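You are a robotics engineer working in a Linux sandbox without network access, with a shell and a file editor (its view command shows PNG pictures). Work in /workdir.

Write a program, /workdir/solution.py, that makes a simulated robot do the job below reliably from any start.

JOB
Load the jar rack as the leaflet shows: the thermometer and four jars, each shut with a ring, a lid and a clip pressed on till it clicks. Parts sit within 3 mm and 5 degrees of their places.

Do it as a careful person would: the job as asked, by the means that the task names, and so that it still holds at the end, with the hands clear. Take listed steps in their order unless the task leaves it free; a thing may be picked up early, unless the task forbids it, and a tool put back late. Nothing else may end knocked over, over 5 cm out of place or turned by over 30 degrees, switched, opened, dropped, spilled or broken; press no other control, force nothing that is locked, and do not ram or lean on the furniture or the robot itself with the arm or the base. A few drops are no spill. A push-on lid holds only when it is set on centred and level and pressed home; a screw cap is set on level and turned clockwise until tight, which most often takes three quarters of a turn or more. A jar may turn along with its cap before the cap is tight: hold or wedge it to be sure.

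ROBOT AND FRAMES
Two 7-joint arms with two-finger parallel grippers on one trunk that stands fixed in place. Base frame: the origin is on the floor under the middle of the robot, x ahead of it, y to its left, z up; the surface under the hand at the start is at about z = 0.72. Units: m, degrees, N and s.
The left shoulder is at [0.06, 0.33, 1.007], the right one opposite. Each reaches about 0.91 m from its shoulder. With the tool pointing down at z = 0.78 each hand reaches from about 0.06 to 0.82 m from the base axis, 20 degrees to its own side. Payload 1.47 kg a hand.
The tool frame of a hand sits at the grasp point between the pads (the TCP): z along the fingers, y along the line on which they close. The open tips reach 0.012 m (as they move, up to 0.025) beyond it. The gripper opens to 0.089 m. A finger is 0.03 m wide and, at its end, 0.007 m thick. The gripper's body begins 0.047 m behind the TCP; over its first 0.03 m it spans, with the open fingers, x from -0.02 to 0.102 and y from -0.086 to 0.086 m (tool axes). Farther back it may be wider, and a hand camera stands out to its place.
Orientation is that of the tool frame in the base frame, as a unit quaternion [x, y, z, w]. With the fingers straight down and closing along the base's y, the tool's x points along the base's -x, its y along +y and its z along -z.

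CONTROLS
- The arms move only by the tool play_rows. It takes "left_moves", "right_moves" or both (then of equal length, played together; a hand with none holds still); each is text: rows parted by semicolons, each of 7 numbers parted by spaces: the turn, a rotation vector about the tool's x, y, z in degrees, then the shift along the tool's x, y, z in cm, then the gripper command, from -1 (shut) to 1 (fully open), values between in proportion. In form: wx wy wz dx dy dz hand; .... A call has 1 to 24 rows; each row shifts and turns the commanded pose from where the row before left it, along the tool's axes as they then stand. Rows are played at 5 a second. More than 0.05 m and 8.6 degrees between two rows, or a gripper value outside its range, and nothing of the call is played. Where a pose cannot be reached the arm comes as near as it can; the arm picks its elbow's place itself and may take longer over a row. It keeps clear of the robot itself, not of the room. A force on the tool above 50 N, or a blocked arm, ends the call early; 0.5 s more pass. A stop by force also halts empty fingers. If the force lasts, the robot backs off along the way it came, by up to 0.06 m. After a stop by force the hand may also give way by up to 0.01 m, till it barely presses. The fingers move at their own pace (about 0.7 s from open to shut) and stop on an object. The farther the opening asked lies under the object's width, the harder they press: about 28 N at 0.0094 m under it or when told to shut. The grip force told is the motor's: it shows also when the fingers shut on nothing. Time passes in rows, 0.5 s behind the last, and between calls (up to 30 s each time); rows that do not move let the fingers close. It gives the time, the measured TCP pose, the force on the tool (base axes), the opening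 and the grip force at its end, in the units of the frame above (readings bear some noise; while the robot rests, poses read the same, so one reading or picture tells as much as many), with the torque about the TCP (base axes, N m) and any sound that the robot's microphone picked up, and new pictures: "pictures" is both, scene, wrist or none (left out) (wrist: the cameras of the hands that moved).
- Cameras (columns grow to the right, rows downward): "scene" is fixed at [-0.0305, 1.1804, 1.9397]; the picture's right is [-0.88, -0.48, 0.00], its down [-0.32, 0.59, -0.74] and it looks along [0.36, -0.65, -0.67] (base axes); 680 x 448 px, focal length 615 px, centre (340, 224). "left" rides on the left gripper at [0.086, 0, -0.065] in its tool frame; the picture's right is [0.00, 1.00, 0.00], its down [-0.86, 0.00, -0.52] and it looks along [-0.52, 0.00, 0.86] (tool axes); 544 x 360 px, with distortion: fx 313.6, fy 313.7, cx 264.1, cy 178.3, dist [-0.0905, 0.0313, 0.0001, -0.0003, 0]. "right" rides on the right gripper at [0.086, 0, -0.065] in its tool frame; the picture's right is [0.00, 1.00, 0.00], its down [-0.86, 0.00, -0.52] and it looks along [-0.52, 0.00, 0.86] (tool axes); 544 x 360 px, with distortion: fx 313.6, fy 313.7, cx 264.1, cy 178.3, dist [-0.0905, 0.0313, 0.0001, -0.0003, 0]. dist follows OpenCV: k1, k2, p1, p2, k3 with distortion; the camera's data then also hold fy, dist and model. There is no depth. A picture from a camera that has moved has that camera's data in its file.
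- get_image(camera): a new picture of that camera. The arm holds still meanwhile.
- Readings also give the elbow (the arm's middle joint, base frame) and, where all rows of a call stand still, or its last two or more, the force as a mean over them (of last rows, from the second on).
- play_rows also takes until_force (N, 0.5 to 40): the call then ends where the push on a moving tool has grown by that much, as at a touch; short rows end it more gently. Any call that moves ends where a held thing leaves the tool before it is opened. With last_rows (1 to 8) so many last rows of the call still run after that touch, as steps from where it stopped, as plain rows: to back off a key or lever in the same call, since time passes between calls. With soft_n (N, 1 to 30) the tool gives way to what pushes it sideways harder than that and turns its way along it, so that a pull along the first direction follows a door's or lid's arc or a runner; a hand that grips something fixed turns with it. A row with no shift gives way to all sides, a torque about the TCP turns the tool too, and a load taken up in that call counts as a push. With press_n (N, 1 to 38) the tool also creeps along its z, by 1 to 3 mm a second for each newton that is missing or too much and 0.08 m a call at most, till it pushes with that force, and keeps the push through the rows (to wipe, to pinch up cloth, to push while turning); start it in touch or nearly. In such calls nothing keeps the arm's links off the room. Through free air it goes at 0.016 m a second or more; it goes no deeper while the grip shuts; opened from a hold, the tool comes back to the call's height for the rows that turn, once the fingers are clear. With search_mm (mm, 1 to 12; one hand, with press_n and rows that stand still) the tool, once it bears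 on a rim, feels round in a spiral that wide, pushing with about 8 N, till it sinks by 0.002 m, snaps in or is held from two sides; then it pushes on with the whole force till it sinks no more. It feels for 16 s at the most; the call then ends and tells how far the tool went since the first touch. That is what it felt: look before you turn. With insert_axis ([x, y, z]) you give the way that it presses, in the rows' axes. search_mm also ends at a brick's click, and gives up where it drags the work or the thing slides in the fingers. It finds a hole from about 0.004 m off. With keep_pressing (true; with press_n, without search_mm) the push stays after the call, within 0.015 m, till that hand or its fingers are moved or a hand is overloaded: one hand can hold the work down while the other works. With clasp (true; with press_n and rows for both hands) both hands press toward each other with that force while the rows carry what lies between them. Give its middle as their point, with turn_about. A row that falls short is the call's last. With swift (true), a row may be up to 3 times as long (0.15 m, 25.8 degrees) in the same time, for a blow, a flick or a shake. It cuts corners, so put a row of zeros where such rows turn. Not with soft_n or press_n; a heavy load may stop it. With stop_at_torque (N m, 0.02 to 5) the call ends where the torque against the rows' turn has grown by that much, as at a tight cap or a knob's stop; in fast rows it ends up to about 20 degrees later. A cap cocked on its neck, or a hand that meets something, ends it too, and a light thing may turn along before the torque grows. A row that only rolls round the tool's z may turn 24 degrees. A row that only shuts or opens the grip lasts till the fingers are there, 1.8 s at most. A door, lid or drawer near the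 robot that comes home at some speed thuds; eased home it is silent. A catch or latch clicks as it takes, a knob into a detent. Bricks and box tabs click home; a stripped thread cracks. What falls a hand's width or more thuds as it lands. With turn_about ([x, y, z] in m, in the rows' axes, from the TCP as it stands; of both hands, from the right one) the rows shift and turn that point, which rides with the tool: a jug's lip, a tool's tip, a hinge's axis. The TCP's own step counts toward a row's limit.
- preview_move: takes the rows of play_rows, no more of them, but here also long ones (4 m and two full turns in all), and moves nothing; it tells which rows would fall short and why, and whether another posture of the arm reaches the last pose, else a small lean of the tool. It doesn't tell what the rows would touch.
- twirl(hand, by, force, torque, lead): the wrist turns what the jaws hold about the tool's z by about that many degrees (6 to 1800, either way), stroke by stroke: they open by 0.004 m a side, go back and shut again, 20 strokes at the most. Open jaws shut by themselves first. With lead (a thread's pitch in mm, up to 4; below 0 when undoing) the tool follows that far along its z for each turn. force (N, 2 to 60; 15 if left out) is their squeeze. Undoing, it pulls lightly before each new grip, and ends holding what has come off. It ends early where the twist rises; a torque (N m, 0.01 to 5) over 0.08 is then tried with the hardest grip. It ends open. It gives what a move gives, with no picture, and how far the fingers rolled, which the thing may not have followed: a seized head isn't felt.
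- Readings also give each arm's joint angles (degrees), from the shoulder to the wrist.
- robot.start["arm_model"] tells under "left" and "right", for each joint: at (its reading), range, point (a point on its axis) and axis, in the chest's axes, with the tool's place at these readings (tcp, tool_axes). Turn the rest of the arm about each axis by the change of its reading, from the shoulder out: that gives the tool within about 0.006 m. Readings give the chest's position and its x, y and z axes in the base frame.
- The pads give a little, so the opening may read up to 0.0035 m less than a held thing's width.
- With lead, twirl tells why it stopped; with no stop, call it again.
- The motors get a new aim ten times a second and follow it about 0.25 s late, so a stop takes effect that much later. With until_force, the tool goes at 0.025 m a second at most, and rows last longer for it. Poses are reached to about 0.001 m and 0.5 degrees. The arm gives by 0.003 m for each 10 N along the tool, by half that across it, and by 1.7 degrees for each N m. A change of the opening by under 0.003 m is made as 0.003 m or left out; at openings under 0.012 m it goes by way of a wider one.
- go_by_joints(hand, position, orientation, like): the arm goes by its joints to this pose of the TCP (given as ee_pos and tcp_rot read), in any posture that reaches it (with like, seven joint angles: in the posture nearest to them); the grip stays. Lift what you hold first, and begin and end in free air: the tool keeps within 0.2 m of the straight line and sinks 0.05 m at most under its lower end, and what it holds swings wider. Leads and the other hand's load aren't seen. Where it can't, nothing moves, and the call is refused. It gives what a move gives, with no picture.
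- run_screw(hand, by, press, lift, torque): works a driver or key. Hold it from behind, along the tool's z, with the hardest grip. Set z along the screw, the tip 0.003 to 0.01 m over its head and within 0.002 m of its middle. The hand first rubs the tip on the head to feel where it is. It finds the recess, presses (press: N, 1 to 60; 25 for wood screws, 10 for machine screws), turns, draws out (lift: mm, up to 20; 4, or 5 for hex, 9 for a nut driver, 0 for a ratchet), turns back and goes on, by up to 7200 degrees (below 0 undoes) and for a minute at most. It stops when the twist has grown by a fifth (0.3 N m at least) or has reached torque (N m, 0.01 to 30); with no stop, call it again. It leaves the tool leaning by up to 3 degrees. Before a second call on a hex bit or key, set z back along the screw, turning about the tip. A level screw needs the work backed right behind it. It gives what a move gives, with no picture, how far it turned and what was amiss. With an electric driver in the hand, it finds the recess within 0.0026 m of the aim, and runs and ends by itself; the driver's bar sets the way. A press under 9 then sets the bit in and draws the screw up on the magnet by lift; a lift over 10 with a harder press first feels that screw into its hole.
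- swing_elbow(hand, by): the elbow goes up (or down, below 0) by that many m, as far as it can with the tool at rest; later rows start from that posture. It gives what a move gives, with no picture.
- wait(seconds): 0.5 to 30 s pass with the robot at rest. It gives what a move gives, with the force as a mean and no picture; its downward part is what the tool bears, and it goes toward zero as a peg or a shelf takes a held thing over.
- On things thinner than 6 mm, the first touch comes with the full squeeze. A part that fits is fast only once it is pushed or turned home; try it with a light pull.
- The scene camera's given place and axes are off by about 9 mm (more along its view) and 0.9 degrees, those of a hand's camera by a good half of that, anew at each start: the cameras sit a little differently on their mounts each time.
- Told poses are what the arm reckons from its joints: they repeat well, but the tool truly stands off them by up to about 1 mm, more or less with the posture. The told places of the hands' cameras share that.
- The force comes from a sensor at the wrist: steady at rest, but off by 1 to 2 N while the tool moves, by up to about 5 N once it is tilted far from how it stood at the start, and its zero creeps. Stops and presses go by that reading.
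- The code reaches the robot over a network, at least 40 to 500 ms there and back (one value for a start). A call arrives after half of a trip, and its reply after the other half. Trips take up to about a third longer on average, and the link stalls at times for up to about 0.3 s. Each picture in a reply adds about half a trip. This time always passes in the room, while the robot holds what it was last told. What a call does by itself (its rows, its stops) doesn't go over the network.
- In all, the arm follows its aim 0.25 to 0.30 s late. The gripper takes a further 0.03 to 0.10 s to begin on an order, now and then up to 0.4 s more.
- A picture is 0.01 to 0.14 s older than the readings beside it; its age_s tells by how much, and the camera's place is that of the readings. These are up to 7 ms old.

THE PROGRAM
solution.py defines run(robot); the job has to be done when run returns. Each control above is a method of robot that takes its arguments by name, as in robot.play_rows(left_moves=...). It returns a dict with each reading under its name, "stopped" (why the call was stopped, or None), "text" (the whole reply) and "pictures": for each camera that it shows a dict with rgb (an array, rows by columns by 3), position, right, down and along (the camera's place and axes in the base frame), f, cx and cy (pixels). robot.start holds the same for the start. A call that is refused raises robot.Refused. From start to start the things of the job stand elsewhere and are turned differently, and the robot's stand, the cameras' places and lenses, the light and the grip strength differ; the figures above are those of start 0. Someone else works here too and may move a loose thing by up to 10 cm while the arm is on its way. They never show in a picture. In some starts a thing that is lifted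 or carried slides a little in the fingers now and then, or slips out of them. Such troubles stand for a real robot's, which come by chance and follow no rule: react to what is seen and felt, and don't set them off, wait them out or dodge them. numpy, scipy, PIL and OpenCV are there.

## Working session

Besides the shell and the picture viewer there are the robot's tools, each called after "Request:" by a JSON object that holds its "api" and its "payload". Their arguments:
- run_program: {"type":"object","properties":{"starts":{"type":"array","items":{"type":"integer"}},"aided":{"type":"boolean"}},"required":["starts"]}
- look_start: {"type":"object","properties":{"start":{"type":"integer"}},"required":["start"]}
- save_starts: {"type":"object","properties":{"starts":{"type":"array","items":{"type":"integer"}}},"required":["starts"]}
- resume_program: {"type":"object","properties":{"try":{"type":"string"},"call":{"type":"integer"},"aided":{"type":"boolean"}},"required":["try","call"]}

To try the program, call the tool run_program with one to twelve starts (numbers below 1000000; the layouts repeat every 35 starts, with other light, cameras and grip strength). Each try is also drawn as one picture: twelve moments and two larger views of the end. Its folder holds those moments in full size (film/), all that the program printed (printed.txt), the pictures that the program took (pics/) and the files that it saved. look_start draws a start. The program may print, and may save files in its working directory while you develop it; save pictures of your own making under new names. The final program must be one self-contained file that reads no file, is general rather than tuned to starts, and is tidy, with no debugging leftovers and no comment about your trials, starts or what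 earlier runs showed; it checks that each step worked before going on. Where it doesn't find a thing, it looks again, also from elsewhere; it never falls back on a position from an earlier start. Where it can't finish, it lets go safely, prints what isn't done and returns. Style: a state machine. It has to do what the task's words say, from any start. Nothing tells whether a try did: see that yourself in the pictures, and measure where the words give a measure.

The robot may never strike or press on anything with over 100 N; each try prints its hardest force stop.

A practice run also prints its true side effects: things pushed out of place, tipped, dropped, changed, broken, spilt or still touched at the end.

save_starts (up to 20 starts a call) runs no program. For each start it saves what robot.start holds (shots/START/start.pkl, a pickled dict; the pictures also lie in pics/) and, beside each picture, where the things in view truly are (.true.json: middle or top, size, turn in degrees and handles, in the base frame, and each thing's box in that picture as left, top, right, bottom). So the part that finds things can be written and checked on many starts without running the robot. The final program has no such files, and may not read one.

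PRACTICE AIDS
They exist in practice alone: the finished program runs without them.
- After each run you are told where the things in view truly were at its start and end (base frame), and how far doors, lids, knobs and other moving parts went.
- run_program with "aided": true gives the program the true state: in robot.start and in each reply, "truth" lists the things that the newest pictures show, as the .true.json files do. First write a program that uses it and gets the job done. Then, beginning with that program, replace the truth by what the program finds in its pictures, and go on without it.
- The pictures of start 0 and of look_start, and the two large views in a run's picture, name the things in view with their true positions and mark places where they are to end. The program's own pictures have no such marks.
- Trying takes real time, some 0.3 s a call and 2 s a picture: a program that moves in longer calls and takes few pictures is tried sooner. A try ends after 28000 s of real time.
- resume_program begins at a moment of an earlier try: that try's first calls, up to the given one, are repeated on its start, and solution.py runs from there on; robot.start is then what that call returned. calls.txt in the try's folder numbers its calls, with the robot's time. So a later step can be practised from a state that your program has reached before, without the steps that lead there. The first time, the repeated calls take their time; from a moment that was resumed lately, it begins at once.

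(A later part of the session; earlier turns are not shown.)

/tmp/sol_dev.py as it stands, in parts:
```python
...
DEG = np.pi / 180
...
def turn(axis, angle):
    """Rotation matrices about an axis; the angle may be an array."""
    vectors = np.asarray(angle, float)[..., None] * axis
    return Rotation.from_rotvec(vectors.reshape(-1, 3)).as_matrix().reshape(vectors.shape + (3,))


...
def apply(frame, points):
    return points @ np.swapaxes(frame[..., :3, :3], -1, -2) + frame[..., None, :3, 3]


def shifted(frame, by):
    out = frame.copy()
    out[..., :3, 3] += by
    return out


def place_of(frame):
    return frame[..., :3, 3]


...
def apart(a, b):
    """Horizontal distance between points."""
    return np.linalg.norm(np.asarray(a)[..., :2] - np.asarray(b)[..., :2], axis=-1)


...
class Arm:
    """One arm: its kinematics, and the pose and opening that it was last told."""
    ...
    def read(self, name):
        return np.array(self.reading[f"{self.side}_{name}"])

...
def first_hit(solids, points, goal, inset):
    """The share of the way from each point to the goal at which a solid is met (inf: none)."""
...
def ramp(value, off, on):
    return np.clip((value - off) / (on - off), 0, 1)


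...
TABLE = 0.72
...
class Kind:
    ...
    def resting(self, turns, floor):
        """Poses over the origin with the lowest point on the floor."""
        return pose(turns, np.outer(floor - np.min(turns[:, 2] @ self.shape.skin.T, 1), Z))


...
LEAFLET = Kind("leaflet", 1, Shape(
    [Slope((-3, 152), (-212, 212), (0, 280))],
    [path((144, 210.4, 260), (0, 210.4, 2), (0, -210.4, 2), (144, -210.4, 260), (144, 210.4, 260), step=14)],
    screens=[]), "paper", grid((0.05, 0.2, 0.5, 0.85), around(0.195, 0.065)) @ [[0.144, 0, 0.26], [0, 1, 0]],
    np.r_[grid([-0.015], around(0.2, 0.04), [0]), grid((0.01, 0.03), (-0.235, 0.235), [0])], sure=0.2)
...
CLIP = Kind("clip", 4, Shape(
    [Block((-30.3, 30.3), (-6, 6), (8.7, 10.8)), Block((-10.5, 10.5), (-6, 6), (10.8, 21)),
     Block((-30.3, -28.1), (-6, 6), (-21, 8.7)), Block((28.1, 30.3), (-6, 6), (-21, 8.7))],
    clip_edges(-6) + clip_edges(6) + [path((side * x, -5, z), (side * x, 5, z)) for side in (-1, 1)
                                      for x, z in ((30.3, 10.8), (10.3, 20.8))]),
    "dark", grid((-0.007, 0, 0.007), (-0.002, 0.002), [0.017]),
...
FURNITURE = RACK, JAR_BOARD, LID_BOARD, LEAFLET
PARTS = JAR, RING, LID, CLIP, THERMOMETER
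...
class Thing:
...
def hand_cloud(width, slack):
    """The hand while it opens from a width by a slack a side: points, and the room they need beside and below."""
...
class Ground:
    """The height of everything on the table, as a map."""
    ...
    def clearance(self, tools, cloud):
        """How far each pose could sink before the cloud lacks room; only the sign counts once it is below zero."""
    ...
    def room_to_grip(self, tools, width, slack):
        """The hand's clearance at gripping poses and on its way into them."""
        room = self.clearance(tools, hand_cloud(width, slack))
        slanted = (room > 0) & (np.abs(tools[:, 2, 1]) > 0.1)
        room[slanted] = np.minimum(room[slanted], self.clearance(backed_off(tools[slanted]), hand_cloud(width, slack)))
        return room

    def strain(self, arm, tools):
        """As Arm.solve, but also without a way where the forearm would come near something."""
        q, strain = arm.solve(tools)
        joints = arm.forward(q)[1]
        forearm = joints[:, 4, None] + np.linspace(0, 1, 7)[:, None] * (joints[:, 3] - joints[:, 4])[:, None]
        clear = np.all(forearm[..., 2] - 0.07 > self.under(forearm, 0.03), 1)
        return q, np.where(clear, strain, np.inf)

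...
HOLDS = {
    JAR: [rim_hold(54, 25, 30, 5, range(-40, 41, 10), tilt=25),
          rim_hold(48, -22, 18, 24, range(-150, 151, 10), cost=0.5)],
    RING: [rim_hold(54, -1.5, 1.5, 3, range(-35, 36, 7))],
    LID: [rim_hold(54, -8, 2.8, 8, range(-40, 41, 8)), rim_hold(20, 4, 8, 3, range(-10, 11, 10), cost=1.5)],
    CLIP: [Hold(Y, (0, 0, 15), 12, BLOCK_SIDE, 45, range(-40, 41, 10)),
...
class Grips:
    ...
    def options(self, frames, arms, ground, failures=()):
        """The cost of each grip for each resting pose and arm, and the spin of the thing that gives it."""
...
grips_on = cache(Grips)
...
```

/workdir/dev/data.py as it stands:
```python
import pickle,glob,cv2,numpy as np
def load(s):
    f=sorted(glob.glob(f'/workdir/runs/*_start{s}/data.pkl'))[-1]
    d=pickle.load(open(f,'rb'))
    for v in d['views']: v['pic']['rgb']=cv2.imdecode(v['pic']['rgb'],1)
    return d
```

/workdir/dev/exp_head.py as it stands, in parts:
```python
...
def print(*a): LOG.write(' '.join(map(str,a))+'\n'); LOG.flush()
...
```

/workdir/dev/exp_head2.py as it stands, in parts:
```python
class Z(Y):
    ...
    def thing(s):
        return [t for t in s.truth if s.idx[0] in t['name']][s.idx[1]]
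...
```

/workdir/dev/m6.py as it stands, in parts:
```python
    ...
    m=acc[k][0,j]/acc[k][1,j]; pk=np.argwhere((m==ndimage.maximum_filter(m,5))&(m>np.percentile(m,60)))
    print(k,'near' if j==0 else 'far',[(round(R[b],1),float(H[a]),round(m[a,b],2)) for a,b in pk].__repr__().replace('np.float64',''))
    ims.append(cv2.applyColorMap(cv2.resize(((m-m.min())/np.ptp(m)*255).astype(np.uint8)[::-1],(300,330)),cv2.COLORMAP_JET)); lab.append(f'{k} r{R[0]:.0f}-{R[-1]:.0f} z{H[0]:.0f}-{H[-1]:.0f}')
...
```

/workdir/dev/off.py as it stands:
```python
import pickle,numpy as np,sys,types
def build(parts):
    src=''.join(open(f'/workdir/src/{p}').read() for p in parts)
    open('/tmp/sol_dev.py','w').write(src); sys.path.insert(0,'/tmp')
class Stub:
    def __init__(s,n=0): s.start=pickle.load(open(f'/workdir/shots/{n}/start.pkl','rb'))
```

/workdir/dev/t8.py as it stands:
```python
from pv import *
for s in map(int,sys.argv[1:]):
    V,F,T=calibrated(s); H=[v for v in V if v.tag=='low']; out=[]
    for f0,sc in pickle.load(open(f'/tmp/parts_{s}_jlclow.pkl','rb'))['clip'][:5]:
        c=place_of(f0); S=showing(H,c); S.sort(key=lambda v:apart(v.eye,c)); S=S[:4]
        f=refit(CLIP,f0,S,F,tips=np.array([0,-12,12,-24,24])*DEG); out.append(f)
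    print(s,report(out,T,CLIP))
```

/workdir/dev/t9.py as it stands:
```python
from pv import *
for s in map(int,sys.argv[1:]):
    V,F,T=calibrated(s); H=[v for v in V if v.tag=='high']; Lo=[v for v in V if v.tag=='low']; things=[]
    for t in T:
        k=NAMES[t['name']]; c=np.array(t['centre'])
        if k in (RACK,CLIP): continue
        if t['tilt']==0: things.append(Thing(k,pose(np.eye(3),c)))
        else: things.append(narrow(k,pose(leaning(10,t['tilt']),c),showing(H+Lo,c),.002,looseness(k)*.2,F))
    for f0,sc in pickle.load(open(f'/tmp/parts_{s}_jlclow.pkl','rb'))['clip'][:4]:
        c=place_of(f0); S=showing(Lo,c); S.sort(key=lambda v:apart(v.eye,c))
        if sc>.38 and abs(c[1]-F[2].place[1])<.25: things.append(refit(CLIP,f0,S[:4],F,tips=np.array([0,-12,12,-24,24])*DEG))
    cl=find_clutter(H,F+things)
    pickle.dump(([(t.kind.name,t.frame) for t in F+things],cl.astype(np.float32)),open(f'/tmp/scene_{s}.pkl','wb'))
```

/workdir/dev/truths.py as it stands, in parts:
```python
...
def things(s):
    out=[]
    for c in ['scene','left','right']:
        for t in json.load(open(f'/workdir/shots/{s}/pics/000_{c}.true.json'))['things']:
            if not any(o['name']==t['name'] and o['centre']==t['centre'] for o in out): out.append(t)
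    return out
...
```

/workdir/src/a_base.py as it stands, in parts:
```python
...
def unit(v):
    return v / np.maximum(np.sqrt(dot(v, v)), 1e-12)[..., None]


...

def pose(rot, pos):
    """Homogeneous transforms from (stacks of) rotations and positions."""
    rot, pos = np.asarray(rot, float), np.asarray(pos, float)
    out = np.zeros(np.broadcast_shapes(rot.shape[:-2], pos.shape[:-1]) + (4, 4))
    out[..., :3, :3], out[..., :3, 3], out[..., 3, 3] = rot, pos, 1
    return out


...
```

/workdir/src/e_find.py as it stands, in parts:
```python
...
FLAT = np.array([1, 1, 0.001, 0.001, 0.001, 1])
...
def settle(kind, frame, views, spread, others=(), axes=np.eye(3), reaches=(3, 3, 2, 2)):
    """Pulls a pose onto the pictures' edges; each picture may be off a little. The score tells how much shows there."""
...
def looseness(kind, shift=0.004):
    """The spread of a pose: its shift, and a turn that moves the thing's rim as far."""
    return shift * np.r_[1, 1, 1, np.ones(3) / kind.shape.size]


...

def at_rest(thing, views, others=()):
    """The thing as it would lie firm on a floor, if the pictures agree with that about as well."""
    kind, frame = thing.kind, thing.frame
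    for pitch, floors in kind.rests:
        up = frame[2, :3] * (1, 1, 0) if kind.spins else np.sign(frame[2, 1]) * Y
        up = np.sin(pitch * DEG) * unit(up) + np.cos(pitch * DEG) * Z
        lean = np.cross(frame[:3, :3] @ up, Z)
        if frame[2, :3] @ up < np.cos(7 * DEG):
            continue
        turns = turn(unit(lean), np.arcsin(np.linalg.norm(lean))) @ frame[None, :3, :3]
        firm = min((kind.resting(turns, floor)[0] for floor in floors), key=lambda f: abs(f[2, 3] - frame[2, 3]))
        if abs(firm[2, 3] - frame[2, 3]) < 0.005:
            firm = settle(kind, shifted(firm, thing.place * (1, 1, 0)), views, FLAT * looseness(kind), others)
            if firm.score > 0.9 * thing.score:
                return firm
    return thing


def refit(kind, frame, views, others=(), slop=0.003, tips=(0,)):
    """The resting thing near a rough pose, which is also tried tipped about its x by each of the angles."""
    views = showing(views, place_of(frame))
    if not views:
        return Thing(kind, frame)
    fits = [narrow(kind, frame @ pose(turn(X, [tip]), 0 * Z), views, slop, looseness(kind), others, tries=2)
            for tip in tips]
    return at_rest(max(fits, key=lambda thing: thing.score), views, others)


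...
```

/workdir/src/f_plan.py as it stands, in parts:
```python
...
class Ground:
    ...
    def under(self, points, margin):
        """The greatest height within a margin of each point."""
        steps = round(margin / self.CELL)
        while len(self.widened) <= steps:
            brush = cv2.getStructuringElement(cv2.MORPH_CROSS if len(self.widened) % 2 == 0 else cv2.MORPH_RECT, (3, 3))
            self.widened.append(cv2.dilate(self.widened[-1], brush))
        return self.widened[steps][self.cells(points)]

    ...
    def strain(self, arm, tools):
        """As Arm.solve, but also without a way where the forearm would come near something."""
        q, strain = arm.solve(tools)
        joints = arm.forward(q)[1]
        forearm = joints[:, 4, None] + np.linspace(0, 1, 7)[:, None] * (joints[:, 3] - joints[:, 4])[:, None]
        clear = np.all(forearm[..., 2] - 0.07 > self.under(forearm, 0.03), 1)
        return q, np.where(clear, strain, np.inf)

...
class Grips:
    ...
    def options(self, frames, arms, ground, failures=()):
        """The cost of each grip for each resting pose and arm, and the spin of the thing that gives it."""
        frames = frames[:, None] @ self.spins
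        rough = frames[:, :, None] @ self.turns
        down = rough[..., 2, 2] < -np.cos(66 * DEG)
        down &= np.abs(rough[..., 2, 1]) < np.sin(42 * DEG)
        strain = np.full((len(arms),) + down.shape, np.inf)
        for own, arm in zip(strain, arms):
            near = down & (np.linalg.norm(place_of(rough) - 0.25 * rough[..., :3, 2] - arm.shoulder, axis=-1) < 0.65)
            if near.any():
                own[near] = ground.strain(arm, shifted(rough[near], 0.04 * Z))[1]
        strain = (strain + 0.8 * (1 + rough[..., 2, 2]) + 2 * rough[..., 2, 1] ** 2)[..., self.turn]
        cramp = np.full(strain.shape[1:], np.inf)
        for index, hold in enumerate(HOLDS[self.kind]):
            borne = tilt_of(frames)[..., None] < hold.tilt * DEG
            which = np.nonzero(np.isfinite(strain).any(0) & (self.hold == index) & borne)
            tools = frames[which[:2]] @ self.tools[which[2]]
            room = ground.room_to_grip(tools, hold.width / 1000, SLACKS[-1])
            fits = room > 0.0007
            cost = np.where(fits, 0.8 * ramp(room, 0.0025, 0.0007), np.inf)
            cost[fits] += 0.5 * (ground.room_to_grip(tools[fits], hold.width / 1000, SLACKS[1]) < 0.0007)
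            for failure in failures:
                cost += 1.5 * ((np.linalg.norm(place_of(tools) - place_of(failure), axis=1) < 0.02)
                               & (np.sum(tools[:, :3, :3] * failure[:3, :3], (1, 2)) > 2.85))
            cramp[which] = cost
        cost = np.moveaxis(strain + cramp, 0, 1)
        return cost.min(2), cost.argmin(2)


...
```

```bash
cd /workdir/dev; cat > t12.py <<'E'
from pv import *
KN={k.name:k for k in FURNITURE+PARTS}; np.set_printoptions(precision=2)
G=grips_on(CLIP); print(np.bincount(G.hold),len(G.turns))
for s,c in ((35,(752,-205)),(43,(764,-157)),(46,(772,-294))):
    th,cl=pickle.load(open(f'/tmp/scene_{s}.pkl','rb')); things=[Thing(KN[n],f) for n,f in th]; c=np.array(c)/1000
    rb=Stub(s%35); arms=[Arm(rb,x) for x in('left','right')]
    t=min(things,key=lambda t:apart(t.place,c)); g=Ground(cl,things[:4])
    cost,_=G.options(t.frame[None],arms,g); print(s,t.frame[:3,:3].round(2).tolist(),[cost[0][:,G.hold==h].min() for h in range(5)])
    for h in range(5):
        tools=(t.frame@G.spins[:,None]@G.tools[G.hold==h]).reshape(-1,4,4); ok=(tools[:,2,2]<-np.cos(66*DEG))&(np.abs(tools[:,2,1])<.67); tools=tools[ok]
        if not len(tools): continue
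        cloud=hand_cloud(HOLDS[CLIP][h].width/1000,.0035); st=np.isfinite(g.strain(arms[1],shifted(tools,.04*Z))[1]); r=[g.clearance(tools,[c])>.0007 for c in cloud]
        print('  ',h,len(tools),'ik',st.sum(),'parts',[x.sum() for x in r],'all',np.all(r,0).sum(),'ik&part',[(x&st).sum() for x in r])
E
python t12.py | sed 's/np.int64//g; s/np.float64//g'
```

```text
[ 492 4636 1736  492 2146] 192
35 [[-0.08, -0.02, 1.0], [1.0, -0.05, 0.08], [0.05, 1.0, 0.02]] [(inf), (inf), (inf), (inf), (inf)]
   1 3248 ik 878 parts [(60), (972), (1046)] all 4 ik&part [(0), (204), (518)]
   2 1736 ik 800 parts [(4), (140), (630)] all 0 ik&part [(4), (100), (424)]
   4 1544 ik 566 parts [(16), (498), (850)] all 9 ik&part [(4), (136), (417)]
43 [[1.0, 0.04, 0.01], [0.03, -0.8, -0.6], [-0.02, 0.6, -0.8]] [(inf), (inf), (inf), (inf), (inf)]
   1 3384 ik 544 parts [(4), (92), (1508)] all 0 ik&part [(0), (24), (468)]
   3 984 ik 328 parts [(0), (0), (159)] all 0 ik&part [(0), (0), (99)]
   4 2468 ik 632 parts [(1046), (1206), (1123)] all 840 ik&part [(584), (630), (467)]
46 [[1.0, 0.02, 0.01], [0.02, -0.54, -0.84], [-0.01, 0.84, -0.54]] [(inf), (inf), (inf), (inf), (inf)]
   1 3312 ik 0 parts [(964), (1384), (2350)] all 572 ik&part [(0), (0), (0)]
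   2 1736 ik 760 parts [(0), (224), (1376)] all 0 ik&part [(0), (80), (526)]
   4 2176 ik 737 parts [(808), (1126), (1652)] all 586 ik&part [(155), (187), (670)]
```

```bash
cd /workdir/dev; cat > t13.py <<'E'
from pv import *
KN={k.name:k for k in FURNITURE+PARTS}; np.set_printoptions(precision=3)
G=grips_on(CLIP); s=43; c=np.array((764,-157))/1000
th,cl=pickle.load(open(f'/tmp/scene_{s}.pkl','rb')); things=[Thing(KN[n],f) for n,f in th]
rb=Stub(s%35); arms=[Arm(rb,x) for x in('left','right')]
t=min(things,key=lambda t:apart(t.place,c)); g=Ground(cl,things[:4])
idx=np.flatnonzero(G.hold==4)
for sp in G.spins:
    tools=t.frame@sp@G.tools[idx]; rough=t.frame@sp@G.turns[G.turn[idx]]; ok=(tools[:,2,2]<-np.cos(66*DEG))
    a=np.isfinite(g.strain(arms[1],shifted(tools,.04*Z))[1]); b=np.isfinite(g.strain(arms[1],shifted(rough,.04*Z))[1]); r=g.room_to_grip(tools,.0022,.0035)>.0007
    print(ok.sum(),(ok&a).sum(),(ok&b).sum(),(ok&r).sum(),(ok&a&r).sum(),(ok&b&r).sum())
    i=np.flatnonzero(ok&a&r)
    if len(i): print(place_of(tools[i[0]]),place_of(rough[i[0]]),np.linalg.norm(place_of(tools[i])-.25*tools[i,:3,2]+.04*Z-arms[1].shoulder,axis=1).min())
E
python t13.py
```

```text
1234 0 0 0 0 0
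1234 632 632 840 443 443
[ 0.736 -0.166  0.771] [ 0.735 -0.163  0.754] 0.6838926063959945
```

```bash
cd /workdir/dev; python - <<'E'
from pv import *
np.set_printoptions(precision=3)
a=Arm(Stub(0),'right'); print(a.points); print(apply(np.linalg.inv(a.tool),a.points)[3:]); print(np.degrees(a.limits).round().T)
E
```

```text
[[ 0.06  -0.33   1.007]
 [ 0.06  -0.33   1.007]
 [ 0.039 -0.474  1.261]
 [ 0.082 -0.45   1.279]
 [ 0.364 -0.242  1.306]
 [ 0.364 -0.242  1.306]
 [ 0.421 -0.191  1.209]]
[[ 0.339 -0.258 -0.22 ]
 [ 0.057 -0.05  -0.247]
 [ 0.057 -0.05  -0.247]
 [ 0.     0.    -0.15 ]]
[[-175. -116. -175.   -3. -175.  -95. -175.]
 [ 175.  118.  175.  181.  175.  178.  175.]]
```

```bash
cd /workdir; python - <<'E'
p='src/f_plan.py'; s=open(p).read()
s=s.replace("axis=-1) < 0.65)","axis=-1) < 0.72)").replace("self.under(forearm, 0.03)","self.under(forearm, 0.045)")
open(p,'w').write(s)
p='src/e_find.py'; s=open(p).read()
s=s.replace('''def at_rest(''','''def air_under(thing, others):
    """The gap between a thing and what is under it; below zero if it would stick in that."""
    points, inset = apply(thing.frame, thing.kind.shape.skin), 0.0012
    gap = points[:, 2].min() - TABLE
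    for other in others:
        if other.kind is not LEAFLET and apart(other.place, thing.place) < other.kind.shape.size + 0.04:
            inverse = np.linalg.inv(other.frame)
            hit = first_hit(other.kind.shape.solids, apply(inverse, points + 0.01 * Z),
                            apply(inverse, points - 0.09 * Z), inset)
            gap = min(gap, 0.1 * np.min(hit, where=hit > 0, initial=1) - 0.01 - inset)
    return gap


def at_rest(''')
s=s.replace('''    return at_rest(max(fits, key=lambda thing: thing.score), views, others)
''','''    fits += [at_rest(fit, views, others) for fit in fits]
    for fit in fits:
        fit.score *= 1 - 0.25 * ramp(abs(air_under(fit, others)), 0.001, 0.005)
    return max(fits, key=lambda thing: thing.score)
''')
old=s[s.index('def at_rest('):s.index('def refit(')]
s=s.replace(old,'''def at_rest(thing, views, others=()):
    """The thing as it would lie firm on a floor, if it nearly does; that is the likelier pose."""
    kind, frame = thing.kind, thing.frame
    for pitch, floors in kind.rests:
        up = frame[2, :3] * (1, 1, 0) if kind.spins else np.sign(frame[2, 1]) * Y
        up = np.sin(pitch * DEG) * unit(up) + np.cos(pitch * DEG) * Z
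        if frame[2, :3] @ up > np.cos(8 * DEG):
            turns = aligning(frame[:3, :3] @ up, Z) @ frame[None, :3, :3]
            firm = min((kind.resting(turns, floor)[0] for floor in floors), key=lambda f: abs(f[2, 3] - frame[2, 3]))
            if abs(firm[2, 3] - frame[2, 3]) < 0.005:
                firm = settle(kind, shifted(firm, thing.place * (1, 1, 0)), views, FLAT * looseness(kind), others)
                return Thing(kind, firm.frame, 1.12 * firm.score)
    return Thing(kind, frame)


''')
open(p,'w').write(s)
p='src/a_base.py'; s=open(p).read()
s=s.replace('''def pose(rot, pos):''','''def aligning(a, b):
    """The least rotation that takes direction a to direction b."""
    axis = np.cross(a, b)
    return turn(unit(axis), np.arctan2(np.linalg.norm(axis), a @ b))


def pose(rot, pos):''')
open(p,'w').write(s)
E
cd dev; ./par.sh t8.py; ./par.sh t9.py;  timeout 500 ./par.sh t10.py c
```

```text
35 0.56@512,-410,730,t80 0.66/0.9/0 0.67/2.1/-2 0.47@749,-205,735,t118
36 0.65@650,-207,734,t90 0.62/1.4/0 0.70@573,-350,733,t85 0.41/2.8/0 0.25@630,-202,743,t140
42 0.75/0.7/0 0.64/1.4/-2 0.60@653,295,752,t0 0.55@605,295,752,t0
47 0.50/0.5/0 0.48@517,-423,725,t90 0.50@744,-337,734,t90 0.28@805,240,734,t6 0.31/6.0/-11
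55 0.71@719,-329,734,t89 0.69/2.3/0 0.72@739,-238,734,t89 0.63/1.4/0 0.28@740,357,719,t91
60 0.72@745,-180,734,t90 0.61@756,-102,733,t91 0.62/1.9/-1 0.64/0.9/0 0.31@807,473,745,t12
59 0.63/1.5/0 0.65@556,323,734,t90 0.66@657,210,734,t89 0.61/1.7/0 0.34@575,315,747,t151
65 0.62@626,359,731,t90 0.47/1.4/-10 0.61@559,168,734,t89 0.66/2.3/0 0.35@642,354,749,t174
43 0.58/1.0/-2 0.52/1.0/0 0.24@754,-110,730,t15 0.19@708,146,737,t26
46 0.65/0.8/0 0.65/1.4/0 0.54@772,-293,736,t122 0.50@574,-292,734,t89 0.32/23.5/68
52 0.69/1.2/0 0.62@789,-185,734,t89 0.54@697,-244,752,t0 0.48/1.2/0 0.27/21.4/82
53 0.70/2.4/-3 0.69@754,-373,734,t90 0.65@739,-279,734,t90 0.60/2.0/-2 0.36/20.4/1
57 0.57@766,-313,730,t91 0.66/2.2/0 0.60@716,-234,734,t90 0.56/1.9/0 0.26@814,209,757,t9
66 0.62@757,-269,734,t90 0.56/1.6/0 0.50/1.9/-4 0.58@746,-192,734,t89 0.28@805,474,753,t10
39 0.73/1.8/0 0.66@718,-443,736,t121 0.54/1.0/0 0.48@757,-259,731,t107 0.19@739,-202,725,t90
35 49s clip l1:60>-30(3.7) r2:10>0st90(6.3) l1:60>-30(3.8) r1:2>20st90(6.9) r1:60>-30(4.0) r1:12>40st90(7.5) l1:60>-30(3.9)
36 17s clip r0:10>10(2.1) l1:-40>50(4.0) r1:-26>60(4.8) l2:23>10st90(6.4) r1:60>-30(3.9)
42 22s clip l1:40>40(3.0) l0:0>0st0(4.8) r1:30>30(2.8) l1:21>-50(3.4) l2:0>0st90(6.4) l1:50>-40(4.1)
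47 31s clip r0:0>0(2.1) r1:-30>60st0(5.8) l0:0>0(2.0) r1:30>-60(5.5)
55 46s clip r0:10>10(2.1) r2:0>0st90(6.2) r1:60>-30(3.9) r1:0>0st90(6.3) r1:60>-30(3.8) r2:10>10st90(6.4) r1:60>-30(3.9)
60 33s clip l1:50>-40(4.4) r1:47>-60(4.2) r1:10>10st90(6.3) r1:60>-30(3.7) r2:14>30st90(7.9) l1:60>-30(4.3)
59 33s clip l2:0>0st90(6.4) l1:50>-40(4.1) l1:-10>-10st90(6.8) l1:50>-40(4.2) l1:-30>60st0(6.3) r0:20>20(2.3) l2:12>0st90(6.7) l1:60>-30(3.9)
65 30s clip l2:0>0st90(6.1) l1:60>-30(3.8) l2:12>0st90(6.2) l1:50>-40(3.9) l1:1>10st90(6.3) l1:60>-30(3.8) l1:-10>-10st90(6.5) l1:60>-30(3.9)
43 38s clip l2:21>10st90(6.3) l1:60>-30(3.8) r4:43>-10st90(8.6) r1:50>-40(4.0)
46 32s clip r1:60>-30(3.9) r1:-40>50(4.3) r1:-10>-10st90(6.3) r1:60>-30(3.8) r4:23>-10st90(8.3) r1:60>-30(3.9)
52 30s clip r1:-30>-30(2.9) r1:50>50(3.7) r2:0>0st90(5.9) l1:-30>60(3.6) r2:20>20st90(6.7) r1:60>-30(3.8)
53 60s clip r1:-2>0st90(6.4) l1:60>-30(3.9) r2:10>10st90(6.4) r1:60>-30(3.8) r1:10>10st90(6.5) l1:60>-30(3.9) r2:13>-10st90(6.8) r1:60>-30(3.9)
57 30s clip r1:60>-30(3.9) r1:60>-30(4.1) r1:10>10st90(6.6) l1:50>-40(4.0) r2:8>20st90(7.0) l1:60>-30(4.2)
66 46s clip r2:0>0st90(6.2) r1:50>-40(3.9) r1:30>-60(4.6) r1:-26>60st0(6.2) r0:0>0(2.0) r2:-10>-10st90(6.1) l1:-30>60(3.6)
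39 48s clip r1:10>10(2.6) r1:-11>20st90(6.7) l1:60>-30(3.8) r2:7>20st90(7.1) l1:60>-30(4.1) r1:13>30st90(7.3) l1:60>-30(3.9)
```

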